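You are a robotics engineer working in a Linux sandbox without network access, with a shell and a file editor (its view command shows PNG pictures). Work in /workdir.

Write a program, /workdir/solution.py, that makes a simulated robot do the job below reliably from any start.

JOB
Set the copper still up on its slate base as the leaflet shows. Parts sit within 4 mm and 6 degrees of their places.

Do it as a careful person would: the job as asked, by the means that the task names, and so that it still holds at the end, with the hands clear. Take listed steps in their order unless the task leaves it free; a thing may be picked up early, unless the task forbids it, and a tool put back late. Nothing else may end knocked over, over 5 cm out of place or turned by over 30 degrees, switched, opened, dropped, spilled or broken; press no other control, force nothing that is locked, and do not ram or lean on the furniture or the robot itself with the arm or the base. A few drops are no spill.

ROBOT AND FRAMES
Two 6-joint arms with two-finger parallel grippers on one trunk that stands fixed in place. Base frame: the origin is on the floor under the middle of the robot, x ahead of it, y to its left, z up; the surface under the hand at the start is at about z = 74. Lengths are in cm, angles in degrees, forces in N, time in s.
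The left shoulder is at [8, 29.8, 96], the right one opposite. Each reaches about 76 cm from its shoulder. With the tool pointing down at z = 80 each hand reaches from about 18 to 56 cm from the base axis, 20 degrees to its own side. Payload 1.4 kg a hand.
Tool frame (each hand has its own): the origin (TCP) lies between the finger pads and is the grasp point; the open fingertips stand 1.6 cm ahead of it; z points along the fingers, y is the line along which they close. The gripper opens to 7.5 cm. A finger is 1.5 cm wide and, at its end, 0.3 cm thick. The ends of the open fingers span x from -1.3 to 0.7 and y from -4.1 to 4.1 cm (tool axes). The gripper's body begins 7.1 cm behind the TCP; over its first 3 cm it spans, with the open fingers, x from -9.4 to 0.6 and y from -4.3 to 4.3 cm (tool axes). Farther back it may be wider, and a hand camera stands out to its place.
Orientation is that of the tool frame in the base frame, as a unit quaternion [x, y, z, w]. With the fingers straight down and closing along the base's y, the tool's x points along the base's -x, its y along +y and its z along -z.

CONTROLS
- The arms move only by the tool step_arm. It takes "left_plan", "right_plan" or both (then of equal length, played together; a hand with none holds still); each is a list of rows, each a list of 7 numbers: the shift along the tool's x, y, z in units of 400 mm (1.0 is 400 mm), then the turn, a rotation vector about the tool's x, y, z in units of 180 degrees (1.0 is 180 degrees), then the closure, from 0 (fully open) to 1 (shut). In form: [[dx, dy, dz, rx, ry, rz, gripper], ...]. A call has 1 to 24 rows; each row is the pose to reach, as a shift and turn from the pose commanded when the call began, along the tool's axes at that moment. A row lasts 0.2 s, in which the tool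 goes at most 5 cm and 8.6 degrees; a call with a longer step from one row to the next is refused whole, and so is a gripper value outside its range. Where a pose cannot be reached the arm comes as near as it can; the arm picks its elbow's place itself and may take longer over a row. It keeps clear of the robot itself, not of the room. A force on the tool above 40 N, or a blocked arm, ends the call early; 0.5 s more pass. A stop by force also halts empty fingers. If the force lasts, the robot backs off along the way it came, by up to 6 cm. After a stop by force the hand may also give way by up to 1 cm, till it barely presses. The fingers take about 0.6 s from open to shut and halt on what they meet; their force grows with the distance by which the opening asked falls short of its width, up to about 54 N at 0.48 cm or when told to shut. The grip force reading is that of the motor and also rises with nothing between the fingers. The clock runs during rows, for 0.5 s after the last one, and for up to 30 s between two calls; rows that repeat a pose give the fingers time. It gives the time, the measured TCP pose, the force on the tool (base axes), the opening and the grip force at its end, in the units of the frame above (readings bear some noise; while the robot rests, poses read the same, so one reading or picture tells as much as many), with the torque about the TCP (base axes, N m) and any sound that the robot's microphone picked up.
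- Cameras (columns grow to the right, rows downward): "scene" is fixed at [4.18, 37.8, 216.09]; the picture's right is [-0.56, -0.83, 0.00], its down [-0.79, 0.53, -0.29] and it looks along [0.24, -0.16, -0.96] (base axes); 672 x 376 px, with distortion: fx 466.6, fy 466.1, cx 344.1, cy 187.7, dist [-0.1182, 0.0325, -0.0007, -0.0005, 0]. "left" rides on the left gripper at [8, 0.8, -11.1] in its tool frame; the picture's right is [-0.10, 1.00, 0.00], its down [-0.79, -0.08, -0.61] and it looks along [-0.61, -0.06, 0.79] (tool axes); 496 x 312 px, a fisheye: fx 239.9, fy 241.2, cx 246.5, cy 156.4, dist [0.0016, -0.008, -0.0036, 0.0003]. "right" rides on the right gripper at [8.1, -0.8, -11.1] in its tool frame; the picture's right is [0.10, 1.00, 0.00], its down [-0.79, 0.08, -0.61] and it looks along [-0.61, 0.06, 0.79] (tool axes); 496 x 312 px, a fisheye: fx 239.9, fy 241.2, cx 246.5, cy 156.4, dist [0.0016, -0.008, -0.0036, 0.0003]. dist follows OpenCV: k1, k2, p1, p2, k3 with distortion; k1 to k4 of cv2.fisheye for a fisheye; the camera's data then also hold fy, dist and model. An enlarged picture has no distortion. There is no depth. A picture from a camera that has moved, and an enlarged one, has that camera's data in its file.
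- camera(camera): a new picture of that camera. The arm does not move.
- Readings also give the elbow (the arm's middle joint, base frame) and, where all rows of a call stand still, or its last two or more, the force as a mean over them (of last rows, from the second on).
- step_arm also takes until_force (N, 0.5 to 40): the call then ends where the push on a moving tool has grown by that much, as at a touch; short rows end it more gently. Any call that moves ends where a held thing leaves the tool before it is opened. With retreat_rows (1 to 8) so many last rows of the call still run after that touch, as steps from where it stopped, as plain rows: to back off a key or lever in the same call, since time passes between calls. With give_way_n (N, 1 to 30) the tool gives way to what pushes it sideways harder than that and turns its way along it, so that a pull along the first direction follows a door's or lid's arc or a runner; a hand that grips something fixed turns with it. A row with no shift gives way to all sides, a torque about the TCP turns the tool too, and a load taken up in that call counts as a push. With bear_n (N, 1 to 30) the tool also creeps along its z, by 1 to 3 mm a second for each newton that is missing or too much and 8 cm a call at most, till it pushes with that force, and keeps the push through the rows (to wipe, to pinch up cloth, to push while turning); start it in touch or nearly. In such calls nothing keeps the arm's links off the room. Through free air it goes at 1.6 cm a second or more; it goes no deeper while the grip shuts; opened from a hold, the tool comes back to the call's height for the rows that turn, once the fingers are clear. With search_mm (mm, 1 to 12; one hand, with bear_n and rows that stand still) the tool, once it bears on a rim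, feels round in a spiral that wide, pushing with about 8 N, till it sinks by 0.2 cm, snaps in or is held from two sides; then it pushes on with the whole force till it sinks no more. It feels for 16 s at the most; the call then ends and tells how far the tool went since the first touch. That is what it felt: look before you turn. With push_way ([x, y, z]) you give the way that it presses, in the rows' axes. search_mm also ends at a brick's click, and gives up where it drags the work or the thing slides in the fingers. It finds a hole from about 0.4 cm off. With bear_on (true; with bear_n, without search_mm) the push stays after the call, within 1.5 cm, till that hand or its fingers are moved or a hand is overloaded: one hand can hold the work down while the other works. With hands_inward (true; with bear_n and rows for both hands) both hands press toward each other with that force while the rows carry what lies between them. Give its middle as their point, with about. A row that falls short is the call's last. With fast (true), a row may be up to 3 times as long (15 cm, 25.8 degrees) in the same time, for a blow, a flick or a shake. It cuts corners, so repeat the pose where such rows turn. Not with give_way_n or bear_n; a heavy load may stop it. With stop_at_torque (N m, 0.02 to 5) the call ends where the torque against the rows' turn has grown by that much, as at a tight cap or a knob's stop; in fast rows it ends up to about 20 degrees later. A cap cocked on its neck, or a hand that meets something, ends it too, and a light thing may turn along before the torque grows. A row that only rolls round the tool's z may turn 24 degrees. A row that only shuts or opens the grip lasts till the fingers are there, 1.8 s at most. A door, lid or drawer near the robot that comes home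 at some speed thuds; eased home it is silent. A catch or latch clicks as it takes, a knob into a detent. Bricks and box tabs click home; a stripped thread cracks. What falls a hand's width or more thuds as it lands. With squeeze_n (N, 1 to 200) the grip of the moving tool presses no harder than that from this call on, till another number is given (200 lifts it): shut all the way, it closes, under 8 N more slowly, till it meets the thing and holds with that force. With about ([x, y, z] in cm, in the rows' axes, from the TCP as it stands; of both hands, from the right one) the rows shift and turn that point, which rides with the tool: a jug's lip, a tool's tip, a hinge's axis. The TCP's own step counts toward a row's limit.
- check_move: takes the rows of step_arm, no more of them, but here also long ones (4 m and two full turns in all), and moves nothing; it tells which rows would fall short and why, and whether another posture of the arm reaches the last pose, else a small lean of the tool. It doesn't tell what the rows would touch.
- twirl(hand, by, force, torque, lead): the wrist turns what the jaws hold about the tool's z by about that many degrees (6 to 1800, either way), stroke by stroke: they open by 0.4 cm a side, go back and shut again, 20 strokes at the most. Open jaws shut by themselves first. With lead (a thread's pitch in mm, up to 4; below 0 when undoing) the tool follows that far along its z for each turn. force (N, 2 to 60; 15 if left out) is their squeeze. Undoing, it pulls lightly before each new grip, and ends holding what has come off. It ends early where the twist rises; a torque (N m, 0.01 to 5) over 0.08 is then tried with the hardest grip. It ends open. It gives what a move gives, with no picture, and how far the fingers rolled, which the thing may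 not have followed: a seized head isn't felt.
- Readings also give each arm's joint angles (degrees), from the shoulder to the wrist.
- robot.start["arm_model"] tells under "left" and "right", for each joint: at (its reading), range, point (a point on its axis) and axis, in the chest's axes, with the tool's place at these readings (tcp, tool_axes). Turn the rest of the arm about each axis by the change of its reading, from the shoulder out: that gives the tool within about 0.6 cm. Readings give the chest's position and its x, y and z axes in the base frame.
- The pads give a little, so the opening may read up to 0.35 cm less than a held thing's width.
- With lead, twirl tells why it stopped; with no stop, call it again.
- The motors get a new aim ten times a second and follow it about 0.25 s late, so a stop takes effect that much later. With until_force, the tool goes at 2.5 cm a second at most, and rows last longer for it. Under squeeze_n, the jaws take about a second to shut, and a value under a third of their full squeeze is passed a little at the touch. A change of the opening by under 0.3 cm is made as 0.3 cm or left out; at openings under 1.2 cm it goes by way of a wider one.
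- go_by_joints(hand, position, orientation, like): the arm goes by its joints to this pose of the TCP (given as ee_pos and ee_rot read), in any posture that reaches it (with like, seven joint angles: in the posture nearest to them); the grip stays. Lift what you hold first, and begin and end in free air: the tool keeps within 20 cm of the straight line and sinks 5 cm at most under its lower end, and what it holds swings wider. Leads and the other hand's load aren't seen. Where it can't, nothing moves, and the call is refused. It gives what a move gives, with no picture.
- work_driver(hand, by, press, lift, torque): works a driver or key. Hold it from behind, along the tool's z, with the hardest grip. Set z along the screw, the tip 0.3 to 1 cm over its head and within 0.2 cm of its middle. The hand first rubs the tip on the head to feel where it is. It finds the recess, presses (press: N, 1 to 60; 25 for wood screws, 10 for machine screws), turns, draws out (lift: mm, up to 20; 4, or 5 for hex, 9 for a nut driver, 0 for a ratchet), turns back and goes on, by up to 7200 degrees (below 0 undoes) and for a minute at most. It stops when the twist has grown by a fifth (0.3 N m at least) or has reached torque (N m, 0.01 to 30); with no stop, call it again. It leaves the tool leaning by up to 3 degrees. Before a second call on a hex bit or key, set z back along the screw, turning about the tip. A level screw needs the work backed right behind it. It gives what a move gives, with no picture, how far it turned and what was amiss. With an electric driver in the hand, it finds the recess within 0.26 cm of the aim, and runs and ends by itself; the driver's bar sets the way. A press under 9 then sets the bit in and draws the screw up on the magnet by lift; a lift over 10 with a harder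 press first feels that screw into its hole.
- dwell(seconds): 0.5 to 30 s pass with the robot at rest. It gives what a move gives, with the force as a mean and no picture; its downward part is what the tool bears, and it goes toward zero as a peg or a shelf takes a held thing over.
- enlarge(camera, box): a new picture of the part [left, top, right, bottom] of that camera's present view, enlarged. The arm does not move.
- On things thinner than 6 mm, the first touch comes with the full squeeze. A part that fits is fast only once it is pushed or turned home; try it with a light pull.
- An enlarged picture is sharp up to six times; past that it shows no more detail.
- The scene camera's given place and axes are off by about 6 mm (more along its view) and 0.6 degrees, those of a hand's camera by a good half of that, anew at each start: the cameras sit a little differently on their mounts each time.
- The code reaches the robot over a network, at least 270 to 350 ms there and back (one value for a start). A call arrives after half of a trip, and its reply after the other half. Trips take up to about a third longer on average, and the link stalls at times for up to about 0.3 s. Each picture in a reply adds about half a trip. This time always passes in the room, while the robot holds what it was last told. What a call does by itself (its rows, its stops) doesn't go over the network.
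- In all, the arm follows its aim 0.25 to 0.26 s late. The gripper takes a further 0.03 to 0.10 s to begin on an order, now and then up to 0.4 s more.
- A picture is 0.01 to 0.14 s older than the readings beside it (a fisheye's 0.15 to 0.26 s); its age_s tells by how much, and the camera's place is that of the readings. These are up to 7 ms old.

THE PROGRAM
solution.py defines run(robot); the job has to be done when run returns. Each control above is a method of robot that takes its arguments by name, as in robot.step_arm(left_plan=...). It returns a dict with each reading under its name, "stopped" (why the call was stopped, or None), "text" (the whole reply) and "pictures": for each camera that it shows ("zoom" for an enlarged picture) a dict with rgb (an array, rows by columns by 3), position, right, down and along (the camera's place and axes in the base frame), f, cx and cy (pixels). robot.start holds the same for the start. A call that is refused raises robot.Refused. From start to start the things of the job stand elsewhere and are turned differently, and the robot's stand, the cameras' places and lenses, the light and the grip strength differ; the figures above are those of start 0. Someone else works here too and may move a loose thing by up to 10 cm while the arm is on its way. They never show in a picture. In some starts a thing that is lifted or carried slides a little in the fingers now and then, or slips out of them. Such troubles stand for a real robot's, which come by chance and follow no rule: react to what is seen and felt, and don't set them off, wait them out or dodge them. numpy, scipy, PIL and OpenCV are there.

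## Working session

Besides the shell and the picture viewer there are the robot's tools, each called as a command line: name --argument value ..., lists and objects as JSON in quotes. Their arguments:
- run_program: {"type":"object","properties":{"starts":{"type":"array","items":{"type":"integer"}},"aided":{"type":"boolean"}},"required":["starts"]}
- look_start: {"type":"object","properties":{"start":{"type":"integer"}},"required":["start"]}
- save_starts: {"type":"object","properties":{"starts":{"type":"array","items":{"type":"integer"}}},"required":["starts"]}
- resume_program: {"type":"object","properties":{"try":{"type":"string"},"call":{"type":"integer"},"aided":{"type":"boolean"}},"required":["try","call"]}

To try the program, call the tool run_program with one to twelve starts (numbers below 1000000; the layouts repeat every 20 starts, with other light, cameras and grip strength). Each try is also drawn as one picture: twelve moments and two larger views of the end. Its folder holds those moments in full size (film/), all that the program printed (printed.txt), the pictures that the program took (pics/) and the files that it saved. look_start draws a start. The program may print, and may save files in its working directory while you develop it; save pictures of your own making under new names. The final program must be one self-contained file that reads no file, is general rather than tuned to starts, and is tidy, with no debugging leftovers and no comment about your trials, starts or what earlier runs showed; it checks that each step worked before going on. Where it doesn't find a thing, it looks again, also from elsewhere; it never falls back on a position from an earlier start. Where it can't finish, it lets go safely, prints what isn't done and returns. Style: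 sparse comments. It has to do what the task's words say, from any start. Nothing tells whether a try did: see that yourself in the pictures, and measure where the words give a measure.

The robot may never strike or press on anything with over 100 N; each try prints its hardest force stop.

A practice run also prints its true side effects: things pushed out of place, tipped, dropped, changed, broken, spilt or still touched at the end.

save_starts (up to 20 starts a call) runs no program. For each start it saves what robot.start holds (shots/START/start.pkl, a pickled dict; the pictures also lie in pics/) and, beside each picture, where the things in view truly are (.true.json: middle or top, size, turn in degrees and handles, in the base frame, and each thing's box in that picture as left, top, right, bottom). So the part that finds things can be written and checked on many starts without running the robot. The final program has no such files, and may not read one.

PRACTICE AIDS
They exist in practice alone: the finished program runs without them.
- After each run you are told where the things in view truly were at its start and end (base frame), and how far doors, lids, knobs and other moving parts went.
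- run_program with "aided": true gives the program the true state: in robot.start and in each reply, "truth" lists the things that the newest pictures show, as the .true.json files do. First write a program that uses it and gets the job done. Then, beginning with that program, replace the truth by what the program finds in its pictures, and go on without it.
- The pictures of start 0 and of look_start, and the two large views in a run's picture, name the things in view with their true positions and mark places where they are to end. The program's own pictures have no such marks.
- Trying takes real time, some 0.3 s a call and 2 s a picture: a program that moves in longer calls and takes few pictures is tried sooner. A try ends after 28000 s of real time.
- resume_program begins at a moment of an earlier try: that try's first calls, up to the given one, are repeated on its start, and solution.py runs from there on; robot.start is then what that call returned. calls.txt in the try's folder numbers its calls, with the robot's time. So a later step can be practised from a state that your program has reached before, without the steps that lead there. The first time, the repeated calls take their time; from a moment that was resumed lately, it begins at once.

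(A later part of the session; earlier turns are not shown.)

```bash
cd /workdir; cat src/f_room.py src/g_see.py
```

```text
from e_belief import *  # dev


# ---------------------------------------------------------------- keeping clear

CELL, CORNER, CELLS = 0.5, np.array([0.0, -90.0]), (220, 360)
MARGINS = ((0.5, 0.3), (1.2, 0.8), (2.5, 2.5))
HIT = 100.0
HIGH = rad([0, -10, 85, 70, 0, 0])
BALL = np.array([[0, 0, -1], [.8, 0, -.6], [-.8, 0, -.6], [0, .8, -.6], [0, -.8, -.6]])


def cell(points):
    i = ((points[..., :2] - CORNER) / CELL + 0.5).astype(int)
    return i[..., 0].clip(0, CELLS[0] - 1), i[..., 1].clip(0, CELLS[1] - 1)


def disc(radius):
    return cv2.getStructuringElement(cv2.MORPH_ELLIPSE, (2 * round(radius / CELL) + 1,) * 2)


def forearm(arm, q):
    joints = links(arm.side, q + arm.offsets(q, arm.e))[0]
    return np.stack([joints[1] + t * (joints[2] - joints[1]) for t in np.linspace(0, 1, 6)] + [joints[3]], -2)


class Room:
    """How high things stand over each spot of the table, widened by three margins, and where the other arm is."""

    def __init__(self, ground, clouds, other_arm):
        self.other_arm, tops = other_arm, np.zeros(CELLS, np.float32)
        for cloud in sorted(clouds, key=lambda c: c[:, 2].max()):
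            corners = cv2.convexHull(((cloud[:, 1::-1] - CORNER[::-1]) / CELL * 16).astype(np.int32))
            cv2.fillConvexPoly(tops, corners, float(cloud[:, 2].max()), cv2.LINE_8, 4)
        self.tops = np.maximum(tops, ground)
        self.maps = [cv2.dilate(self.tops, disc(aside)) + above for aside, above in MARGINS]

    def crowding(self, points):
        """0 where a set of points is well clear, a little where it is near, HIT or more where it touches."""
        i, j = cell(points)
        depth = [(m[i, j] - points[..., 2]).max(-1).clip(0) for m in self.maps]
        return (depth[0] > 0) * (HIT + depth[0]) + 3 * depth[1].clip(0, 1) + 0.4 * depth[2].clip(0, 2.5)

    def arm_crowding(self, arm, q, points):
        held = apply(arm.tool(q), points)
        x, y, z = np.moveaxis(held, -1, 0)
        robot = np.minimum(np.maximum(x - 17, z - 97), np.hypot(x - 6, y - 30 * arm.side) - 11).min(-1)
        underside = (forearm(arm, q)[..., None, :] + 4.5 * BALL).reshape(q.shape[:-1] + (-1, 3))
        points = np.concatenate([held, underside], -2)
        for centre in self.other_arm:
            robot = np.minimum(robot, norm(points[..., ::3, :] - centre, axis=-1).min(-1) - 7)
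        return self.crowding(points) + HIT * (robot < 0) + 0.5 * (2 - robot).clip(0)

    def route(self, arm, goal, points, rng):
        """Joint waypoints from where the arm is to the goal; detours lead upward."""
        start = arm.aimed
        ends = self.arm_crowding(arm, np.array([start, goal]), points)

        def cost(path):
            total = 0.0
            for k, (a, b) in enumerate(zip(path, path[1:])):
                length = np.abs(b - a) @ [45, 35, 30, 15, 12, 6]
                t = np.linspace(0, 1, int(length / 1.5) + 3)[1:-1]
                crowd = self.arm_crowding(arm, a + np.outer(t, b - a), points)
                if k == 0 and ends[0] >= HIT:
                    crowd[(t * length < 5) & (crowd <= ends[0] + 0.3)] = 5
                total += crowd.sum() + 0.06 * length + 0.3
            return total

        def raised(q, toward_high):
            up, bend, pitch = rng.uniform([0, -.4, -.15], [.7, .7, .3]) * rng.uniform(0.15, 1)
            if toward_high:
                q = q + rng.uniform(0.2, 1) * (HIGH - q) * [0, 1, 1, 1, 1, 0]
                up, bend, pitch = rng.normal(0, 0.05, 3)
            return (q + [rng.normal(0, 0.05), -up, bend, up - bend - pitch, 0, 0]).clip(Q_LO + rad(16), Q_HI - rad(2))

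        best = [start, goal]
        least = cost(best)
        enough = 0.06 * np.abs(goal - start) @ [45, 35, 30, 15, 12, 6] + 2 + 1.5 * ends.clip(0, 5).sum()
        for k in range(150):
            if least < enough or (k >= 40 and least < HIT):
                break
            path = [start, *[raised(start + t * (goal - start), k % 4 == 3) for t in
                             ([rng.uniform()] if k % 3 == 0 else [rng.uniform(0, .25), rng.uniform(.75, 1)])], goal]
            least, best = min((least, best), (cost(path), path), key=lambda c: c[0])
        if least >= HIT:
            raise Stopped("no clear way")
        return best[1:]
from f_room import *  # dev


SLIDE = np.array([rad(1), rad(6), rad(1), 0.3, 0.03, 0.3])
BULK = [[0, 0, -2], [8, 0, -11], [-4, 0, -9], [-4, 0, -18]]


def ball(centre, radius):
    return centre + radius * unit([[x, y, z] for x in (-1, 0, 1) for y in (-1, 0, 1) for z in (-1, 0, 1)])


def way_out(tool):
    """Upward, as far as that leaves the pads in their planes."""
    y = tool[..., :3, 1]
    return unit(UP - y * y[..., 2:])


class Bench:
    """The arms, the things on the table, and looking at them."""

    def __init__(self, robot):
        self.belief, self.rng = Belief(), np.random.default_rng(0)
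        self.arms = [Arm(robot, self.belief, name) for name in SIDE]
        self.things = {name: Thing(self.belief, name, shape) for name, shape in SHAPES.items()}
        self.seated, self.unsteady, self.ignored = set(), set(STEMS), []
        self.sites, self.hints, self.looked, self.tried = {}, [], [], []

    def other(self, arm):
        return self.arms[arm is self.arms[0]]

    def room(self, arm=None, without=()):
        clouds = [apply(t.world, s.corners) for t in self.things.values()
                  if t.known and t.holder is not (arm or self) and t not in (*without, *self.ignored) for s in t.shape.solids]
        other = self.other(arm)
        return Room(TABLE + (0 if all(self.things[name].known for name in STEPS) else 10.5), clouds,
                    np.vstack([apply(other.tool(), BULK), forearm(other, other.q)]) if arm else [])

    def body(self, arm):
        points = hand_points(arm.side, round(arm.width * 2) / 2)
        return np.vstack([points, apply(arm.load.T, arm.load.shape.corners[::3])]) if arm.load else points

    def travel(self, arm, q, settle=False):
        arm.follow(self.room(arm).route(arm, q, self.body(arm), self.rng), settle)

    def park(self, arm):
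        q = arm.solve(shift([27, 50 * arm.side, 105]) @ aim(0.8 * arm.side, 0.35))[0]
        if np.abs(q - arm.q).max() > rad(10):
            self.travel(arm, q)

    def make_room(self, arm):
        """Gets the other arm out of this one's way."""
        try:
            self.park(self.other(arm))
        except Stopped:
            self.park(arm)
            self.park(self.other(arm))

    def withdraw(self, arm):
        """Raises the hand till it is clear of everything, drawing it back where it can't go straight up."""
        room = self.room(arm)
        for k in range(9):
            if room.arm_crowding(arm, arm.aimed, self.body(arm)) < HIT:
                return
            tool = arm.tool(arm.aimed)
            goals = shift(2.5 * unit((way_out(tool) if k < 2 else UP) - np.outer([0, 0.5, 1.5, 9], tool[:3, 2]))) @ tool
            try:
                arm.glide(goals[np.argmax(arm.solve(goals)[1].clip(None, 0))])
            except Stopped:
                continue

    def vantage(self, arm, target, distance, elevation, across=np.zeros(3)):
        """The joints for a pose from which the camera sees the target past the fingers."""
        n = 700
        azimuth = np.arctan2(target[1] - 30 * arm.side, target[0] - 6)
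        heading = azimuth + rad(self.rng.uniform(-95, 95, n))
        steep, off = np.clip(elevation + self.rng.normal(0, 10, n), 2, 88), self.rng.uniform(8, 22, n)
        far = distance * np.exp(self.rng.normal(0.05, 0.2, n))
        T = aim(heading, rad(52.4 + off - steep))
        sight = np.column_stack([np.cos(heading), np.sin(heading), 0 * heading]) * np.cos(rad(steep))[:, None] - np.outer(np.sin(rad(steep)), UP)
        T[:, :3, 3] = target - far[:, None] * sight - T[:, :3, :3] @ arm.mount[:3, 3]
        q, room = arm.solve(T)
        cost = np.abs(steep - elevation) / 8 + 6 * np.abs(np.log(far / distance)) + np.abs(q - arm.q).max(1)
        cost += 5 * (sight @ across) ** 2
        for point, before in self.looked:
            cost += 1.5 * (norm(point - target) < 8) * (norm(T[:, :3, 3] - before, axis=1) < 0.45 * distance)
        apart = norm(apply(T, BULK)[:, :, None] - apply(self.other(arm).tool(), BULK), axis=3).min((1, 2))
        ok = np.flatnonzero((room > 3) & (apart > 15))
        ok = ok[np.argsort(cost[ok])[:80]]
        if not len(ok):
            raise Stopped("no place to look from")
        room = self.room(arm)
        line = target - np.linspace(5.5, far[ok], 20).T[..., None] * sight[ok, None]
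        cost = cost[ok] + 2 * room.arm_crowding(arm, q[ok], self.body(arm)) + 3 * (room.tops[cell(line)] > line[..., 2]).any(1)
        best = ok[cost.argmin()]
        self.looked = self.looked[-5:] + [(target, T[best, :3, 3])]
        return q[best]

    def blockers(self, arm, but=None):
        back = inv(arm.camera())
        found = [(t.shape, back @ t.world) for t in self.things.values() if t.known and t is not but]
        return found + [(hand(round(a.width, 1), 0.1), back @ a.tool()) for a in self.arms]

    def fit(self, arm, picture, thing, extra=None):
        """The thing's best match near where it is believed to be."""
        T, J = relative(arm.frame(arm.camera), thing.frame())
        cov = J @ self.belief.P @ J.T + self.floor(thing.shape, T)
        if extra is not None:
            R = both(inv(arm.camera()) @ (thing.holder.tool() if thing.holder else np.eye(4)))
            cov = cov + R @ np.diag(np.square(extra)) @ R.T
        return picture.fit(thing.shape, T, cov, self.blockers(arm, thing))

    @staticmethod
    def floor(shape, T):
        """The errors of a match that more edge points don't remove."""
        middle = apply(T, shape.middle)
        M = carry(middle, T[:3, 3])
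        cov = np.diag([rad(0.3)] * 3 + [0.015] * 3) ** 2
        cov[3:, 3:] += np.outer(middle, middle) * (0.001 + 0.008 / shape.radius) ** 2
        return M @ cov @ M.T

    def accept(self, arm, thing, match):
        self.belief.correct(lambda: relative(arm.frame(arm.camera), thing.frame()), match, self.floor(thing.shape, match.T))

    def gauge(self, arm):
        """Finds where the camera sits on the hand from the look of the open fingers."""
        def predict():
            return relative(arm.frame(arm.camera), arm.frame(arm.tool))
        picture = arm.enlarge(apply(arm.tool(), [[0, y, z] for y in (-5.5, 5.5) for z in (-4, 3)]))
        T, cov = predict()[0], np.diag([0.005] * 3 + [0.3] * 3) ** 2
        match = max((picture.fit(FINGERTIPS, nudge(T, [0, 0, 0, 0, 0, d]), cov) for d in np.arange(-2, 2.1, 0.5)), key=lambda m: m.score)
        note("gauge", arm.name, match.score)  # dev
        if match.score > 0.7:
            self.belief.correct(predict, match, self.floor(FINGERTIPS, T))
        return match.score > 0.7

    def see(self, arm, picture, thing, keen=True):
        """Matches a thing where it is believed to be, or, if keen, somewhat off. None if it is hardly in view."""
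        match = self.fit(arm, picture, thing)
        if match.count < 120:
            return None
        first = match.score  # dev
        if match.score < 0.62 and keen:
            extra = 2 * SLIDE if thing.holder else doubt(3, 6, 0.7, 0.4)
            wide = self.fit(arm, picture, thing, extra)
            if wide.score > max(match.score + 0.08, 0.5):
                match = wide
                thing.loosen(extra)
        note("see", thing.name, first, match.score, match.count)  # dev
        if match.score > (0.38 if keen else 0.5):
            self.accept(arm, thing, match)
        return match.score > 0.38

    def relock(self, arm):
        """Searches for the pose of a part that has shifted far in the fingers."""
        part, before, tries = arm.load, arm.load.T, []
        picture = arm.enlarge(ball(part.middle, part.shape.radius + 4))
        for twist in self.rng.normal(0, [.15, .4, .15, .7, .05, .7], (50, 6)):
            part.T = nudge(shift(PAD), twist) @ shift(-PAD) @ before
            match = self.fit(arm, picture, part, SLIDE)
            tries.append((match.score * (match.count > 120), part.T))
        score, T = max(tries, key=lambda t: t[0])
        note("relock", part.name, score)  # dev
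        part.T = T if score > 0.45 else before
        part.loosen(SLIDE)
        self.regard(arm, picture, [part], part.middle)

    def regard(self, arm, picture, main, focus, within=16):
        """Matches the main things and those around the focus, the nearest first. Tells which are seen."""
        def distance(thing):
            return norm(apply(thing.world, thing.shape.skin) - focus, axis=1).min()
        around = [t for t in self.things.values() if t.known and t.name != "leaflet" and (t in main or distance(t) < within)]
        around.sort(key=lambda t: (not t.holder, t.name == "base", distance(t)))
        seen = {thing: self.see(arm, picture, thing, thing in main and thing.name != "base") for thing in around}
        note("looked", self, arm)  # dev
        return seen
```

```bash
cd /workdir; cat src/h_find.py src/i_plan.py
```

```text
from g_see import *  # dev


# ---------------------------------------------------------------- finding things
# Colour proposes poses on the table; the outline decides among them.

UNSEEN = 0.25
AREA = np.array([[x, y, TABLE + 2] for x in range(24, 80, 4) for y in range(-56, 64, 4)], float)


@lru_cache(maxsize=None)
def resting(name, fallen):
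    """The poses in which a thing stands or lies on a level top, its middle over the origin."""
    shape = SHAPES[name]
    poses = turn(2, rad(YAWS.get(name, [0])))
    if fallen:
        tilts = turn(0, rad(np.arange(0, 360 if name == "pipe" else 150, 2)))
        height = -apply(tilts, shape.corners - shape.skin.mean(0))[..., 2].min(1)
        stable = tilts[[k for k in range(8, len(tilts) - 8) if height[k] == height[k - 4:k + 5].min()]]
        rolls = poses[:1] if name == "pipe" else poses[::2]
        poses = (turn(2, rad(np.arange(0, 360, 15)))[:, None, None] @ stable[:, None] @ rolls).reshape(-1, 4, 4)
    poses[:, :3, 3] = -apply(poses, shape.middle[None])[:, 0]
    poses[:, 2, 3] -= apply(poses, shape.corners)[..., 2].min(1) - 0.4 * (name == "pipe" and not fallen)
    return poses


@lru_cache(maxsize=None)
def probes(name):
    """Some points on a thing, followed by as many around it."""
    shape, rng = SHAPES[name], np.random.default_rng(0)
    points = rng.choice(shape.skin, 70, replace=False) - shape.middle
    inward = 1 if name in STEPS else rng.uniform(0.6, 0.97, (70, 1))
    return shape.middle + np.vstack([points * inward, points * (1 + min(0.6, 5 / shape.radius))])


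class Colours:
    """How likely each pixel is of each material that no known thing accounts for."""

    def __init__(self, picture, camera, known):
        self.picture, self.camera = picture, camera
        tone = np.log(cv2.pyrDown(picture.rgb) + 6) @ np.float32([[1, 0, 0], [-1, -1, 1], [0, 1, 0]])
        x, y, _ = self.on_level(2 * np.argwhere(tone[..., 0] < np.inf)[::7, ::-1], TABLE).T
        near = tone.reshape(-1, 3)[::7][np.argsort(np.maximum(np.abs(x - 45) / 21, np.abs(y) / 55).clip(1), kind="stable")
                                        [:max(800, ((np.abs(x - 45) < 21) & (np.abs(y) < 55)).sum())]]
        tone -= np.median(near[near[:, 2] > np.percentile(near[:, 2], 80) - 0.6], 0)
        table = np.float32(list(MATERIALS.values()))[:, None, None]
        odds = (1 + (((tone - table[..., :3]) / table[..., 3:]) ** 2).sum(-1) / 6) ** -4.5 / table[..., 3:].prod(-1)
        odds[0] *= 4
        self.maps = dict(zip(MATERIALS, odds / odds.sum(0)))
        for materials, shape, T in known:
            covered = self.silhouette(shape, T, 0.25)
            for m in materials:
                self.maps[m][covered] = np.nan

    def on_level(self, pixels, height):
        rays = np.column_stack([(pixels - self.picture.centre) / self.picture.f, np.ones(len(pixels))]) @ self.camera[:3, :3].T
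        return self.camera[:3, 3] + rays * ((height - self.camera[2, 3]) / np.minimum(rays[:, 2], -0.01))[..., None]

    def silhouette(self, shape, T, grow):
        mask = np.zeros(self.maps["table"].shape, np.uint8)
        for solid in shape.solids:
            X = apply(T, solid.corners)
            if X[:, 2].max() > 1:
                cv2.fillConvexPoly(mask, cv2.convexHull((self.picture.project(X[X[:, 2] > 1]) / 2 + 0.5).astype(np.int32)), 1)
        return cv2.distanceTransform(1 - mask, cv2.DIST_L2, 3) <= grow * self.picture.scale(shape, T) / 2

    def of(self, name):
        return np.nan_to_num(sum(self.maps[m] for m in MADE_OF[name].split()), nan=UNSEEN)

    def agreement(self, name, poses, share):
        """How much of a thing's colour lies on it and how much around it, at each of these poses."""
        u = self.picture.project(apply(inv(self.camera) @ poses, probes(name))) / 2
        return (sample(share - UNSEEN, u) + UNSEEN).reshape(len(poses), 2, -1).mean(2).T

    def spill(self, shape, T, share):
        """How much of a thing's colour lies just outside its outline."""
        rim = self.silhouette(shape, T, 0.7) & ~self.silhouette(shape, T, 0.2)
        return share[rim].sum() / max(rim.sum(), 1)

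    def proposals(self, name, fallen, level, count):
        shape, share = SHAPES[name], cv2.GaussianBlur(self.of(name), (0, 0), 1.0)
        size = self.picture.f / 80 * shape.radius
        step = int(np.clip(size / 10, 2, 8))
        density = cv2.GaussianBlur((share - UNSEEN).clip(0), (0, 0), min(size / 3, 15))[::step, ::step]
        order = np.argsort(-density.ravel())[:min((density > 0.08).sum(), 900)]
        if not len(order):
            return []
        pixels = 2 * step * np.column_stack(np.unravel_index(order, density.shape))[:, ::-1]
        rests = resting(name, fallen)
        heights = apply(rests, shape.middle[None])[:, 0, 2]
        found = []
        for rest, height in zip(rests, heights):
            floor = level(self.on_level(pixels, TABLE + height))
            poses = shift(self.on_level(pixels, floor + height) - height * UP) @ rest
            on, around = self.agreement(name, poses, share)
            merit = np.where((np.abs(poses[:, 0, 3] - 55) < 40) & (np.abs(poses[:, 1, 3]) < 70), on - 0.7 * around, -1)
            for _ in range(3):
                k = merit.argmax()
                found.append((merit[k], poses[k]))
                merit[norm(poses[:, :3, 3] - poses[k, :3, 3], axis=1) < 0.6 * shape.radius] = -1
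        found.sort(key=lambda f: -f[0])
        return [T for merit, T in found[:count] if merit > max(0.14, 0.5 * found[0][0])]


class Sighting:
    def __init__(self, thing, guess, fallen, match, merit, shown, middle):
        self.thing, self.guess, self.fallen, self.match = thing, guess, fallen, match
        self.merit, self.shown, self.middle = merit, shown, middle
        self.freedom = freedom(thing, fallen)

    def overlaps(self, other):
        apart = norm((self.middle - other.middle)[:2])
        sizes = self.thing.shape.radius, other.thing.shape.radius
        return apart < 1.2 * min(sizes) and max(sizes) < 1.6 * min(sizes) + 2 and {self.thing.name, other.thing.name} != {"pipe", "rest"}


def freedom(thing, fallen):
    return doubt(8, 10, 0.7, 0.3) if fallen else doubt(0.3, 12 if thing.name in YAWS else 0.1, 0.5 + 0.06 * thing.shape.radius, 0.05)


class Finder(Bench):
    def level(self, points):
        """The height of what lies under some points: the table or the base."""
        base = self.things["base"]
        return TABLE + 1.8 * base.known * (np.abs(apply(inv(base.world), points)[:, :2]) < [13, 6]).all(1)

    def colours(self, arm, picture):
        back = inv(arm.camera())
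        known = [(MADE_OF[t.name].split(), t.shape, back @ t.world) for t in self.things.values() if t.known]
        hands = [(MATERIALS, hand(round(a.width, 1), 0.1), back @ a.tool()) for a in self.arms]
        return Colours(picture, arm.camera(), known + hands)

    def shown(self, arm, picture, thing, T):
        return picture.shows(apply(T, probes(thing.name)[:70]), self.blockers(arm, thing)).mean()

    def sightings(self, arm, picture, colours, thing, fallen):
        name, blockers, share = thing.name, self.blockers(arm, thing), colours.of(thing.name)
        camera = arm.frame(arm.camera)
        R = both(inv(camera[0]))
        for guess in colours.proposals(name, fallen, self.level, 16 if fallen else 7 if name in YAWS else 3):
            T, J = relative(camera, (guess, 0 * camera[1]))
            if self.shown(arm, picture, thing, T) < (0.4 if name == "leaflet" else 0.65):
                continue
            cov = J @ self.belief.P @ J.T + R @ np.diag(freedom(thing, fallen) ** 2) @ R.T
            match = picture.fit(thing.shape, T, cov, blockers, 1)
            if match.score < 0.3:
                continue
            if name in MARKS:
                spots = [apply(match.T @ turn(2, a), MARKS[name]) for a in (0, np.pi)]
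                clear = picture.shows(spots[0], blockers) & picture.shows(spots[1], blockers)
                if clear.mean() < 0.45:
                    continue
                half = turn(2, np.pi * np.argmax([sample(picture.rgb, picture.project(X[clear])).mean() for X in spots]))
                guess, match = guess @ half, Match(match.T @ half)
            match = max(match, picture.fit(thing.shape, match.T, 0.2 * cov, blockers, 1), key=lambda m: m.score)
            T = camera[0] @ match.T
            merit = match.score + 0.4 * colours.agreement(name, T[None], share)[0, 0] - colours.spill(thing.shape, match.T, share)
            if match.score > 0.4 and merit > 0.45:
                yield Sighting(thing, guess, fallen, match, merit, self.shown(arm, picture, thing, match.T), apply(T, thing.shape.middle))

    def identify(self, arm, picture, things, close):
        """Takes note of those things that the picture clearly shows at a new place, and of spots that need a closer look."""
        colours = self.colours(arm, picture)
        found = [s for thing in things for fallen in (False, True)[:1 + (thing.name in self.unsteady and not thing.known)]
                 for s in self.sightings(arm, picture, colours, thing, fallen)]
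        found.sort(key=lambda s: -s.merit)
        while found:
            best, thing = found[0], found[0].thing
            rival = max([s.merit for s in found if s.thing is not thing and s.overlaps(best)], default=0)
            found = [s for s in found if s.thing is not thing and not s.overlaps(best)]
            note("sighted", thing.name, best.fallen, best.merit, rival, best.shown, close, best.middle)  # dev
            if thing.name in STEPS:
                clear = best.merit > 0.74 and best.merit > rival + 0.12 and best.shown > 0.9 and not best.fallen and not thing.known
                sure = clear or (close and best.merit > (0.7 if thing.known else 0.56) and best.shown > 0.8)
            else:
                sure = best.merit > (0.7 - 0.25 * best.shown if thing.name == "leaflet" else 0.7)
            if sure:
                if thing.known:
                    self.hints.append(thing.middle)
                thing.put(best.guess, best.freedom * [1, 1, 5, 8, 8, 1] * (1 + 9 * (thing.name == "leaflet")))
                self.accept(arm, thing, best.match)
            elif not close and best.merit > 0.55 and not thing.known:
                self.hints.append(best.middle)

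    def loose(self, thing):
        return thing.name in STEPS and thing.name not in self.seated and not thing.holder

    def scan(self, arm, target, distance, elevation, radius):
        """Looks at a spot and takes note of what is there. Tells which points of the table it has seen."""
        self.make_room(arm)
        self.travel(arm, self.vantage(arm, target, distance, elevation))
        picture, base = arm.enlarge(ball(target, radius)), self.things["base"]
        if not base.known:
            self.identify(arm, picture, [base], False)
            arm.aligned = base.known
        elif not arm.aligned:
            arm.aligned = self.see(arm, picture, base)
        if not arm.aligned:
            return 0
        for thing, seen in self.regard(arm, picture, [], target, radius + 5).items():
            if seen is False and self.loose(thing) and self.shown(arm, picture, thing, inv(arm.camera()) @ thing.world) > 0.9:
                thing.known = False
        self.identify(arm, picture, [t for t in self.things.values() if self.loose(t) or not t.known], distance < 30)
        note("looked", self, arm)  # dev
        around = apply(inv(arm.camera()), (AREA[:, None] + [[3, 3, 0], [3, -3, 0], [-3, 3, 0], [-3, -3, 0], [0, 0, 5]]).reshape(-1, 3))
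        return picture.shows(around, self.blockers(arm)[-2:]).reshape(len(AREA), -1).all(1)

    def explore(self, wanted, near=None):
        """Looks over the table, first near a given point, till the wanted things are found."""
        base, leaflet = self.things["base"], self.things["leaflet"]
        interest = np.ones(len(AREA)) if near is None else 0.01 + np.exp(-(norm(AREA - near, axis=1) / 11) ** 2)
        covers = norm(AREA[:, None] - AREA, axis=2) < 14
        arm, looks = self.arms[0], 0
        while looks < 60 and any(not t.known and (t.name in STEPS or t is base or looks < 25) for t in wanted):
            looks += 1
            if looks == 16:
                self.unsteady |= {t.name for t in wanted if not t.known} & set(STEPS)
            self.hints = [p for p in self.hints if not any(
                t.known and norm((t.middle - p)[:2]) < 3 for t in self.things.values() if t.name in STEPS)]
            worth = (covers @ interest) * np.where(AREA[:, 1] * arm.side > -12, 1, 0.3)
            view = AREA[worth.argmax()], 44, 55, 20
            mine = [k for k, p in enumerate(self.hints) if p[1] * arm.side > -12]
            if self.hints and leaflet.known | (looks > 8) and (mine or near is not None or looks > 10):
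                view = self.hints.pop((mine + [0])[0]), 24, 38, 10
            if view[0][1] * arm.side < -12 or (arm.load and not self.other(arm).load):
                arm = self.other(arm)
            if not base.known or not arm.aligned:
                view = base.middle if base.known else np.array([56, 3, TABLE]) + (looks > 1) * self.rng.normal(0, [8, 14, 0]), 50, 55, 25
            elif not leaflet.known and looks % 6 == 2:
                view = np.array([78, 26 * arm.side, TABLE + 10]) + self.rng.normal(0, [0, 5, 0]), 55, 28, 34
            try:
                interest *= 1 - 0.9 * self.scan(arm, *view)
            except Stopped:
                self.withdraw(arm)
            interest[norm(AREA - view[0], axis=1) < 6] *= 0.5
        self.hints = []
from h_find import *  # dev


# ---------------------------------------------------------------- choosing grasps

TURNS = turn(2, rad(np.arange(0, 360, 10)))
ASKEW = 14


def opening(width):
    return min(round(2 * width) / 2 + 2, OPEN)


def clearance(tools, side, width, cloud):
    """The least distance between the hand, at each of its poses, and some points."""
    least = [np.zeros(0)]
    for k in range(0, len(tools), 100):
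        P = apply(inv(tools[k:k + 100]), cloud).reshape(-1, 3).astype(np.float32)
        least.append(np.min([h.distance(P) for h in hand_hulls(side, width)], 0).reshape(-1, len(cloud)).min(1))
    return np.concatenate(least)


def spigots(name):
    return np.array([[-6.5, 0, 3.3], [6.5, 0, 0]] if name == "pipe" else [[0.0, 0, 0]])


@lru_cache(maxsize=None)
def grasps(name):
    """Tool poses in the part's axes, by kind and by turn about the part, with each kind's width and cost."""
    if name == "base":
        tilts = rad(np.arange(20, 51, 5))
        G = shift([[-6.5, 0, 1.85], [6.5, 0, 1.85]])[:, None, None] @ TURNS @ (aim(0, tilts) @ shift([-.55, 0, -1.58]))[:, None]
        return G.reshape(-1, len(TURNS), 4, 4), np.full(2 * len(tilts), 4.95), np.tile(4 * tilts, 2)
    kinds = []
    tilts = np.arange(-50, 81 if name == "pipe" else 131, 5)
    for height, width, cost in GRIPS[name]:
        G, cost = shift([0, 0, height]) @ aim(0, rad(tilts)), cost + np.abs(tilts - 35) / 25
        if name == "pipe":
            G, cost = (shift([-6.5, 0, 0]) @ TURNS[:, None] @ G).reshape(-1, 4, 4), np.tile(cost, len(TURNS))
        kinds.append((G, width, cost))
    if name == "pipe":
        roll, heading, tilt = rad(np.mgrid[-80:81:10, 0:181:180, -45:66:10]).reshape(3, -1)
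        for k in (1, 2):
            x, _, z = NECK[k + 1] - NECK[k]
            G = shift((NECK[k] + NECK[k + 1]) / 2) @ turn(1, np.arctan2(-z, x)) @ turn(0, roll) @ aim(heading, tilt)
            kinds.append((G, 1.2, 2 * (k - 1) + np.abs(roll)))
    rows = []
    for G, width, cost in kinds:
        G = G @ shift(-PAD)
        view, skin = turn(1, rad(37.6)) @ shift([-8, 0, 11.1]) @ inv(G), SHAPES[name].skin
        x, y, z = np.moveaxis(apply(view, spigots(name)), -1, 0)
        unseen = np.maximum(np.abs(np.arctan2(x, z)) - rad(28), np.abs(np.arctan2(y, z)) - rad(48)).clip(0).sum(1)
        ok = (norm(apply(view, skin), axis=2).min(1) > 6.5) & (clearance(G, 1, width, skin) > -0.15)
        if name == "pipe" and width > 1.3:
            ok &= clearance(G, 1, width, skin[skin[:, 0] > -5.6]) > 0.3
        for back in (0, 2, 4.5):
            ok[ok] = clearance(shift(back * way_out(G[ok])) @ G[ok], 1, opening(width), skin) > 0.25
        rows.append((G[ok], np.full(ok.sum(), width), (cost + 6 * unseen)[ok]))
    G, width, cost = map(np.concatenate, zip(*rows))
    return (G[:, None] if name == "pipe" else TURNS @ G[:, None]), width, cost


def rise(name, G):
    """How far the hand must draw back from a grasp to be well clear of the part."""
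    return np.maximum(SHAPES[name].high[2] - G[..., 2, 3] + 4.0, 4.0)


class Site:
    """A pose at which a part is taken up or put down, with what it rests on there."""

    def __init__(self, support, T, sink=0.0, free=0.0):
        self.support, self.T, self.sink, self.free, self.beside = support, T, sink, free, None

    @property
    def world(self):
        return self.support.world @ self.T if self.support else self.T


class Span(Site):
    """The pipe's seat, from the dome's neck to the coil's cup."""

    def __init__(self, dome, coil):
        super().__init__(dome, None, *STEPS["pipe"][2:])
        self.beside = coil

    @property
    def world(self):
        ends = np.array([apply(self.support.world, STEPS["pipe"][1]), apply(self.beside.world, [0, 0, 8.8])])
        x, y, z = ends[1] - ends[0]
        dip = np.arctan2(-z, np.hypot(x, y)) - np.arctan2(3.3, 13)
        return shift(ends.mean(0)) @ turn(2, np.arctan2(y, x)) @ turn(1, dip) @ shift(-spigots("pipe").mean(0))


def upright(part):
    return angle(part.world[:3, 2], UP) < 15


def fold(name, cost):
    """The cost of each grasp if the part may be turned about its axis; tripods are best set as the leaflet has them."""
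    least = cost.min(-1, keepdims=True) + np.zeros(cost.shape)
    if "tripod" in name:
        return np.minimum(least + ASKEW, np.min([np.roll(cost, k, -1) for k in (0, 12, 24)], 0))
    return least


class Planner(Finder):
    def seat(self, part):
        if part.name == "pipe":
            return Span(self.things["dome"], self.things["coil"])
        support, at, sink, free = STEPS[part.name]
        return Site(self.things[support], shift(at), sink, free)

    def effort(self, arm, part, site, G, width, held=False):
        """What it costs the arm to have the part at the site with each of the grasps G."""
        tools, least = (shift(0.35 * held * UP) @ site.world @ G).reshape(-1, 4, 4), 0 if held else 3
        q, room = arm.solve(tools)
        ok = np.flatnonzero(room > least)
        cost, out = np.full(len(tools), np.inf), q.copy()
        if len(ok):
            out[ok], left = arm.solve(shift(rise(part.name, G).ravel()[ok, None] * way_out(tools[ok])) @ tools[ok])
            room[ok] = np.min([room[ok], left + 2, arm.solve(shift((site.free + 3) * UP) @ tools[ok])[1] + 2], 0)
        near = site.support if site.support and site.support.name in STEPS else None
        around = self.room(None, (part, near))
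        for w in np.unique(width):
            k = np.flatnonzero((room > least) & (np.broadcast_to(width, G.shape[:-2]).ravel() == w))
            if len(k):
                crowding = [around.arm_crowding(arm, joints[k], hand_points(arm.side, opening(w))) for joints in (q, out)]
                cost[k] = 6 * np.exp(-room[k] / 7) + np.maximum(*crowding)
                k = k[cost[k] < HIT]
            if near and len(k):
                cloud = near.shape.skin[near.shape.skin[:, 2] > near.shape.high[2] - (9 if near.name == "pipe" else 1)]
                clear = clearance(tools[k], arm.side, opening(w), apply(near.world, cloud))
                cost[k] += HIT * (clear < 0.15) + 3 * (0.6 - clear).clip(0)
        return np.where(cost < HIT, cost, np.inf).reshape(G.shape[:-2])

    def efforts(self, part, site):
        G, width, _ = grasps(part.name)
        return np.array([self.effort(arm, part, site, G, width[:, None]) for arm in self.arms])

    def spots(self, part, count, shun=None):
        """Free places on the table where a part can stand."""
        taken = self.room(None, (part,)).tops > TABLE + 0.1
        free = cv2.distanceTransform((~taken).astype(np.uint8), cv2.DIST_L2, 5) * CELL
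        points = self.rng.uniform([28, -45, TABLE], [60, 45, TABLE], (400, 3))
        merit = (free[cell(points)] - (part.shape.high[0] if upright(part) else part.shape.radius) - 2.5).clip(None, 5)
        merit[merit < 0] = -np.inf
        for point in shun or []:
            merit[norm((points - point)[:, :2], axis=1) < 22] = -np.inf
        found = []
        while len(found) < count and np.isfinite(merit.max()):
            found.append(points[np.argmax(merit - 0.1 * np.abs(points[:, 1]))])
            merit[norm(points - found[-1], axis=1) < 10] = -np.inf
        return [Site(None, shift(p)) for p in found]

    def vacant(self, part, site):
        cloud = apply(site.world, part.shape.skin)
        return self.room(None, (part, site.support)).crowding(cloud + 0.5 * UP) < HIT

    def slack(self, T):
        """The least room that the arms would have at any seat, were the base at T."""
        at, rooms = {"base": T}, []
        for name, (support, seat, _, _) in STEPS.items():
            at[name], G = at[support] @ shift(seat - spigots(name)[0]), grasps(name)[0]
            G = G[apply(G[:, 0], hand_points(1, OPEN))[..., 2].min(1) > 0.4 - 3.3 * (name == "thermometer")]
            if name != "pipe":
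                rooms.append(max(arm.solve(at[name] @ G[angle(G[:, 0, :3, 2], -UP) > 30].reshape(-1, 4, 4))[1].max() for arm in self.arms))
        return min(rooms)

    def stations(self, part, shun=None):
        """Where a part can wait for another grasp: stems go into a hole, the pipe swings round on its post."""
        rest, block = self.things["rest"], self.things["block"]
        if part.name == "pipe":
            sites = [Site(rest, shift([-6.5, 0, 0.4]) @ T @ shift([6.5, 0, 0]), 1, 1) for T in TURNS[::3]]
        elif part.name in STEMS:
            stem = STEMS[part.name]
            sites = [Site(block, shift([-7, 0, 2 - stem]), stem, stem), Site(rest, shift([-6.5, 0, 4.7 - stem]), stem, stem)]
        else:
            return self.spots(part, 6, shun)
        return [s for s in sites if s.support.known and self.vacant(part, s) and apply(s.world, spigots(part.name))[:, 0].min() > 24]

    def plan(self, part, goals):
        """The cost of getting the part to one of the goals with each grasp, and from each site on the way."""
        own = grasps(part.name)[2][:, None]
        value = np.min([fold(part.name, self.efforts(part, goal)) for goal in goals], 0) + own
        stations = self.stations(part)
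        tables = [self.efforts(part, site) for site in stations]
        onward = []
        for _ in range(2):
            onward = [(table + value).min() + 10 for table in tables]
            value = np.min([value, *[fold(part.name, table) + own + cost for table, cost in zip(tables, onward)]], 0)
        return value, [(goal, 0) for goal in goals] + list(zip(stations, onward))
```

```bash
cd /workdir; cat src/j_move.py src/k_job.py
```

```text
from i_plan import *  # dev


# ---------------------------------------------------------------- taking up and putting down

class Lost(Stopped):
    """A thing isn't where it was."""

    def __init__(self, thing):
        super().__init__(f"the {thing.name} is not where it was")
        self.thing = thing


class Blocked(Stopped):
    """A part can't be got at as things stand."""


def offset(part, frame, spin=np.eye(4)):
    """How far a part is off a pose in a frame: sideways and upward at its spigots, and its lean in degrees."""
    d = apply(inv(frame) @ part.world, spigots(part.name)) - apply(spin, spigots(part.name))
    return norm(d[:, :2], axis=1).max(), d[:, 2].max(), angle(part.world[:3, 2], (frame @ spin)[:3, 2])


class Worker(Planner):
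    def below(self, site):
        """What a site rests on, from the table up."""
        things = [site.beside, site.support]
        for thing in things:
            if thing and thing.name in self.seated and self.seat(thing).support not in things:
                things.append(self.seat(thing).support)
        return [thing for thing in things[::-1] if thing]

    def watch(self, arm, part, site=None, margin=1.0):
        """Looks at a part together with the place where it is to be."""
        support = site and site.support
        middles = [part.middle, *(apply(site.world, spigots(part.name)) if site else [])]
        points = np.vstack([apply(part.world, part.shape.corners), *[ball(p, 3.5) for p in middles]])
        points = np.vstack([ball(p, margin) for p in points[::5]])
        for _ in range(2):
            seen = [self.regard(eye, eye.enlarge(points), [part, support, site and site.beside], middles[-1])
                    for eye in (arm, self.other(arm)) if eye is arm or eye.onlooking]
            found = any(s[part] for s in seen) or (part.holder and seen[0][part] is None)
            if found and (seen[0].get(support) is not False or seen[-1][support]):
                return
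        raise Lost(support if found else part)

    def look_on(self, arm, site):
        """Brings the other hand to where its camera sees the site from the side."""
        other, target = self.other(arm), apply(site.world, spigots(arm.load.name)).mean(0) + 2 * UP
        if not (other.load or other.onlooking):
            with suppress(Stopped):
                other.grip(OPEN)
                self.travel(other, self.vantage(other, target, 31, 22, unit(target - arm.camera()[:3, 3])))
                other.onlooking = True

    def take(self, arm, part, site, G, width):
        """Steers the open fingers round a thing and shuts them on it."""
        note("pick", part.name, arm.name, G)  # dev
        self.make_room(arm)
        arm.grip(opening(width))
        self.tried.append((part, (part.world @ G)[:3, :3]))
        outs = shift(np.outer(rise(part.name, G) + np.arange(0, 9, 1.5), way_out(part.world @ G)))
        out = outs[np.argmax(self.room(arm).arm_crowding(arm, arm.solve(outs @ part.world @ G)[0], self.body(arm)) < HIT)]
        self.travel(arm, arm.solve(out @ part.world @ G)[0], settle=True)
        part.loosen(doubt(0.2, 0.5, 0.1, 0.02))
        self.watch(arm, part, site, 3.0)
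        arm.learn()
        if norm(gap(arm.tool(), out @ part.world @ G)[3:]) > 0.7:
            arm.glide(out @ part.world @ G)
            self.watch(arm, part, site)
            arm.learn()
        for _ in range(4):
            arm.glide(part.world @ G)
            self.watch(arm, part, site)
            arm.learn()
            note("approach", gap(arm.tool(), part.world @ G))  # dev
            if norm(gap(arm.tool(), part.world @ G)[3:]) < 0.2:
                break
        arm.grip(min(width + 0.8, OPEN))
        arm.grip(0)
        note("closed", arm.width, width)  # dev
        if abs(arm.width + 0.1 - width) > 0.5:
            arm.grip(opening(width))
            arm.glide(out @ arm.tool())
            raise Lost(part)
        part.pass_to(arm)
        part.loosen(np.r_[rad([2, 2, 2]), 0.1, 0.15, 0.1])
        self.seated.discard(part.name)
        self.sites.pop(part.name, None)
        arm.span = width

    def lift(self, arm, part, G, width):
        here = self.origin(part)
        self.take(arm, part, here, G, width)
        arm.glide(shift((here.free + 3) * UP) @ arm.tool())

    def release(self, arm):
        part, G = arm.load, inv(arm.load.T)
        part.pass_to(None)
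        part.loosen(doubt(0.05, 3, 0.3, 0.01) if part.name == "base" else doubt(1.5, 1.5, 0.08, 0.15))
        arm.grip(min(arm.span + 0.6, OPEN))
        arm.grip(opening(arm.span))
        arm.glide(shift(way_out(arm.tool()) * rise(part.name, G)) @ arm.tool())
        self.withdraw(arm)

    def hover(self, arm, site, spin, height, tolerance):
        """Steers the held part to this height over its site."""
        part = arm.load
        for _ in range(5):
            arm.glide(site.world @ shift(height * UP) @ spin @ inv(part.T))
            part.loosen(0.05 * SLIDE)
            self.watch(arm, part, site)
            arm.learn()
            aside, above, lean = offset(part, site.world, spin)
            note("hover", height, aside, above, lean)  # dev
            if aside < tolerance and lean < 1.5 and abs(above - height) < 0.35:
                return

    def lower(self, arm, site, spin):
        """Lets the held part down into its site, and gives up where it catches or slips off."""
        part, frame = arm.load, site.world
        seated, depth = frame @ spin @ inv(part.T), max(site.sink - 0.55, 0.1)
        while True:
            arm.glide(shift(depth * frame[:3, 2]) @ seated, 0.25)
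            part.loosen(0.2 * SLIDE)
            self.watch(arm, part)
            aside, above, lean = offset(part, frame, spin)
            note("lower", depth, aside, above, lean)  # dev
            if site.support and (aside > 0.5 or above > depth + 0.65):
                return False
            if above < 0.25 or depth < -0.6:
                return above < 0.25 or not site.support
            depth = max(depth - 2.5, 0.1) if depth > 0.4 and above < min(depth + 0.3, site.sink - 0.3) else depth - 0.3

    def place(self, arm, site, spin):
        part = arm.load
        note("place", part.name, arm.name, site)  # dev
        self.make_room(arm)
        self.travel(arm, arm.solve(site.world @ shift((site.free + 2.5) * UP) @ spin @ inv(part.T))[0], settle=True)
        if site.beside:
            self.look_on(arm, site)
        part.loosen(0.5 * SLIDE)
        self.watch(arm, part, site, 2.5)
        arm.learn()
        for height in np.arange(site.free + 1.0, site.sink + 0.9, -2.5):
            self.hover(arm, site, spin, height, 0.25)
        aside = np.eye(4)
        for _ in range(4):
            self.hover(arm, site, aside @ spin, site.sink + 0.55, 0.13 if site.support else 0.5)
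            if self.lower(arm, site, aside @ spin):
                break
            aside = shift(-0.1 * unit(apply(inv(site.world), part.world[:3, 3]) * [1, 1, 0]) + self.rng.normal(0, [0.04, 0.04, 0]))
            arm.glide(shift((site.sink + 0.7 - offset(part, site.world, spin)[1]) * UP) @ arm.tool())
            self.jostled(site)
            self.look_on(arm, site)
        else:
            raise Stopped(f"the {part.name} would not go in")
        self.sites[part.name] = site
        self.release(arm)
        self.jostled(site)
        self.watch(arm, part, site)

    def jostled(self, site):
        for thing in self.below(site):
            thing.loosen(doubt(0.1, 0.2, 0.01 if thing.name == "base" else 0.04, 0.005))

    def lay_down(self, arm):
        """Lets a held part go just over a free spot, however it hangs."""
        part, points = arm.load, self.body(arm)
        held = np.array([pose(arm.tool()[:3, :3], np.zeros(3)), aim(0, 0.6)])
        held[:, 2, 3] = 0.5 - apply(held, points)[..., 2].min(1)
        tools = np.array([spot.world @ TURNS[:, None] @ held for spot in self.spots(part, 6)]).reshape(-1, 4, 4)
        if not len(tools):
            raise Stopped("no free spot")
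        q, room = arm.solve(tools)
        fall = apply(tools @ part.T, part.shape.corners)[..., 2].min(1) - TABLE
        cost = self.room(arm).arm_crowding(arm, q, points) + HIT * (room < 5) + 6 * np.exp(-room.clip(0) / 7) + 2 * fall
        goal = tools[(cost + 2 * (np.arange(len(cost)) % 2)).argmin()]
        self.travel(arm, arm.solve(shift(4 * UP) @ goal)[0])
        arm.glide(goal)
        self.release(arm)

    def choose(self, part, onward, options=None):
        """The cheapest way to take up a part, given each grasp's onward cost: cost, arm, grasp and its width."""
        G, width = options or grasps(part.name)[:2]
        cost = np.array([self.effort(arm, part, self.origin(part), G, width[:, None]) for arm in self.arms]) + onward
        for thing, R in self.tried:
            cost = cost + 4 * (thing is part) * np.exp(-(((part.world @ G)[..., :3, :3] - R) ** 2).sum((-1, -2)) / 0.25)
        k, kind, around = np.unravel_index(cost.argmin(), cost.shape)
        return cost.min(), self.arms[k], G[kind, around], width[kind]

    def origin(self, part):
        site = self.sites.get(part.name)
        if site and site.support:
            return Site(site.support, inv(site.support.world) @ part.world, site.sink, site.free)
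        return Site(None, part.world)

    def transfer(self, part, goals):
        """Brings a part to one of the goals, or to a station on the way."""
        value, options = self.plan(part, goals)
        if not part.holder:
            cost, arm, G, width = self.choose(part, value)
            note("plan", part.name, cost)  # dev
            if not np.isfinite(cost):
                raise Blocked(f"no grasp will do for the {part.name}")
            self.lift(arm, part, G, width)
            self.watch(arm, part)
        arm = part.holder
        spins = TURNS[:1] if part.name == "pipe" else TURNS
        askew = ASKEW * (np.arange(len(spins)) % 12 > 0) * ("tripod" in part.name)
        cost = np.array([self.effort(arm, part, site, spins @ inv(part.T), arm.span, True) + onward + askew for site, onward in options])
        if not np.isfinite(cost.min()):
            self.lay_down(arm)
            raise Lost(part)
        k, spin = np.unravel_index(cost.argmin(), cost.shape)
        self.place(arm, options[k][0], spins[spin])
        return options[k][0] in goals
from j_move import *  # dev


# ---------------------------------------------------------------- the job

class Builder(Worker):
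    def inspect(self, thing):
        """Looks at a thing from up to three sides. Tells whether it is where it is believed to be."""
        for elevation in (35, 55, 20):
            arm = min(self.arms, key=lambda a: norm(thing.middle[:2] - [6, 30 * a.side]) + 25 * bool(a.load))
            try:
                self.make_room(arm)
                self.travel(arm, self.vantage(arm, thing.middle, 20 + 1.5 * thing.shape.radius, elevation))
            except Stopped:
                continue
            picture = arm.enlarge(ball(thing.middle, thing.shape.radius + 7))
            if self.regard(arm, picture, [thing], thing.middle)[thing]:
                return True
        return False

    def sits(self, part):
        aside, above, lean = offset(part, self.seat(part).world)
        note("placed", part.name, aside, above, lean)  # dev
        return part.known and not part.holder and aside < 0.4 and abs(above) < 0.32 and lean < 5

    def settled(self, part):
        """Tells whether a part that was put down is in its seat; one that seems a little off gets another look."""
        seat = self.seat(part)
        if part.name not in self.sites or offset(part, seat.world)[0] > 1.5:
            return False
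        if not self.sits(part):
            for thing in filter(None, (part, seat.beside)):
                thing.loosen(doubt(1, 1, 0.15, 0.15))
            self.inspect(part)
        return self.sits(part)

    def refind(self, thing):
        """Finds a thing anew, and with it whatever it carried."""
        gone = [t for t in self.things.values() if t is thing or (t.name in self.seated and thing in self.below(self.seat(t)))]
        for t in gone:
            t.known = False
            self.seated.discard(t.name)
            self.sites.pop(t.name, None)
        self.unsteady |= {t.name for t in gone} & set(STEPS)
        for arm in self.arms:
            self.withdraw(arm)
            if not arm.load:
                arm.grip(OPEN)
        self.explore(gone, thing.middle * [1, 1, 0] + TABLE * UP)

    def recover(self, trouble):
        """Gets the hands clear and the belief right after a step has failed."""
        note("trouble", str(trouble))  # dev
        lost = getattr(trouble, "thing", None)
        for arm in self.arms:
            part = arm.load
            if part:
                arm.grip(0)
            if part and part.name == "base":
                self.release(arm)
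            elif part and arm.width < min(0.5, arm.span - 0.6):
                note("dropped", part.name)  # dev
                part.pass_to(None)
                lost, seat = part, self.seat(part)
                if seat.support.name in self.seated | {"base"} and offset(part, seat.world)[0] < 1:
                    part.put(seat.world @ spin_of(inv(seat.world) @ part.world), doubt(3, 3, 0.2, 0.2))
                    self.sites[part.name] = seat
            self.withdraw(arm)
        if lost and lost.holder:
            self.relock(lost.holder)
        elif lost and not ((lost.name in self.sites or lost.name not in STEPS) and self.inspect(lost)):
            self.refind(lost)
        elif lost and lost.name in self.seated and not self.sits(lost):
            self.seated.discard(lost.name)

    def bring(self, part, goals):
        for _ in range(3):
            if self.transfer(part, goals):
                return

    def make_way(self, part):
        """Moves the loose part that is most in the way of taking this one to its seat."""
        seat, G = self.seat(part), grasps(part.name)[0]
        others = [t for t in self.things.values() if self.loose(t) and t is not part and t.name != "pipe"]
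        near = sorted(others, key=lambda t: min(norm(t.middle - part.middle), norm(t.middle - seat.world[:3, 3])))
        for self.ignored in [[t] for t in near[:5]] + [near[:k] for k in (2, 3, 5)]:
            if np.isfinite(self.choose(part, self.plan(part, [seat])[0])[0]):
                blockers, self.ignored = self.ignored, []
                for blocker in blockers:
                    note("blocker", blocker.name)  # dev
                    self.bring(blocker, self.stations(blocker, [part.middle, seat.world[:3, 3]]))
                return True
        self.ignored = []
        return False

    def turn_round(self, part):
        """Lays a fallen part down anew, so that it can be taken in a way that suits its seat."""
        value = self.plan(part, [self.seat(part)])[0]
        lying = shift(-np.r_[part.middle[:2], apply(part.world, part.shape.corners)[:, 2].min()]) @ part.world
        options = [(np.inf,)]
        for spot in self.spots(part, 3):
            for spin in TURNS[::3] @ lying:
                there = self.efforts(part, Site(None, spot.world @ spin))
                options.append((*self.choose(part, there + (there + value).min()), spot, spin))
        cost, *way = min(options, key=lambda o: o[0])
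        if np.isfinite(cost):
            arm, G, width, spot, spin = way
            self.lift(arm, part, G, width)
            self.place(arm, spot, spin)
        return np.isfinite(cost)

    def fetch(self, dial):
        """Pinches the thermometer by its faces, which reaches farther, and lays it down nearer."""
        G = TURNS @ (shift([-1, 0, 2.2]) @ aim(0, rad(68)) @ turn(2, rad([90, -90])) @ shift(-UP))[:, None]
        cost, arm, G, _ = self.choose(dial, 0, (G, np.full(2, 0.7)))
        if np.isfinite(cost):
            self.lift(arm, dial, G, 1.2)
            self.lay_down(arm)
            self.refind(dial)
        return np.isfinite(cost)

    def unblock(self, part):
        if not upright(part):
            return self.turn_round(part) or self.make_way(part)
        return self.make_way(part) or (part.name == "thermometer" and self.fetch(part))

    def draw_near(self):
        """Slides the base toward the robot by one of its rings, if a tower would stand at the end of the arms' reach."""
        base = self.things["base"]
        slack = self.slack(base.T)
        note("slack", slack)  # dev
        if slack > 20:
            return
        G, width, own = grasps("base")
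        here, room, best = self.origin(base), self.room(None, (base,)), (slack + 2, None)
        for heading in rad([180, 160, 200, 140, 220]):
            for length in np.arange(1.5, 10, 1.5):
                T = shift([length * np.cos(heading), length * np.sin(heading), 0]) @ base.T
                if room.crowding(apply(shift(2.4 * UP) @ T, base.shape.skin) * [1, 1, 0] + (TABLE + 2.4) * UP) > 1:
                    break
                slack = self.slack(T)
                best = max(best, (min(slack, 26) - 0.6 * length, T), key=lambda b: b[0])
                if slack > 26:
                    break
        if best[1] is None:
            return
        cost, arm, G, width = self.choose(base, self.efforts(base, Site(None, best[1])) + own[:, None])
        if not np.isfinite(cost):
            return
        self.take(arm, base, here, G, width)
        way, command = best[1][:3, 3] - here.world[:3, 3], arm.tool(arm.aimed)
        for _ in range(3):
            left = (best[1][:3, 3] - base.world[:3, 3]) @ unit(way)
            note("pull", left)  # dev
            if left < 0.7:
                break
            command = shift(left * unit(way)) @ command
            arm.glide(command)
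            base.loosen(np.r_[rad([3, 3, 3]), 0.4, 0.4, 0.4])
            self.watch(arm, base)
        arm.glide(arm.tool())
        self.release(arm)
        base.put(shift(base.T[:3, 3] * [1, 1, 0] + TABLE * UP) @ spin_of(base.T), doubt(0.1, 4, 0.7, 0.03))
        self.watch(arm, base)

    def step(self, part):
        """One go at seating a part."""
        for arm in self.arms:
            if arm.load and arm.load is not part:
                self.bring(arm.load, self.stations(arm.load))
        seat = self.seat(part)
        if not (part.name in self.sites and self.sits(part)):
            self.transfer(part, [seat])
        if self.settled(part):
            if not seat.beside:
                self.belief.tie(part, seat.support, seat.T @ spin_of(inv(seat.world) @ part.world), doubt(0.3, 90, 0.1, 0.03))
            self.seated.add(part.name)

    def build(self):
        for arm in self.arms:
            self.park(arm)
            for _ in range(3):
                if self.gauge(arm):
                    break
                self.travel(arm, self.vantage(arm, np.array([45, 35 * arm.side, TABLE]), 35, 60))
        self.explore(self.things.values())
        tries = dict.fromkeys(STEPS, 0)
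        while len(self.seated) < len(STEPS):
            part = self.things[next(name for name in STEPS if name not in self.seated)]
            tries[part.name] += 1
            if tries[part.name] > 9:
                raise Stopped(f"the {part.name} would not be seated")
            missing = [t for t in self.things.values() if not t.known and (t.name in STEPS or t.name == "base")]
            if missing:
                raise Stopped("not found: " + ", ".join(t.name for t in missing))
            try:
                try:
                    if not self.seated and not part.holder:
                        self.draw_near()
                    self.step(part)
                except Blocked:
                    if not self.unblock(part):
                        tries[part.name] += 3
                        self.inspect(part)
            except Stopped as trouble:
                self.recover(trouble)

    def finish(self):
        """Puts down whatever is held and takes the hands away."""
        for arm in self.arms:
            with suppress(Stopped):
                if arm.load:
                    self.bring(arm.load, self.stations(arm.load) + self.spots(arm.load, 6))
            with suppress(Stopped):
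                self.withdraw(arm)
                if arm.load:
                    self.lay_down(arm)
                self.park(arm)


def run(robot):
    builder = Builder(robot)
    try:
        builder.build()
    except Stopped as trouble:
        print(f"Stopped: {trouble}")
    builder.finish()
    left = [name for name in STEPS if name not in builder.seated]
    print("Not in place: " + ", ".join(left) if left else "The still is set up.")
```

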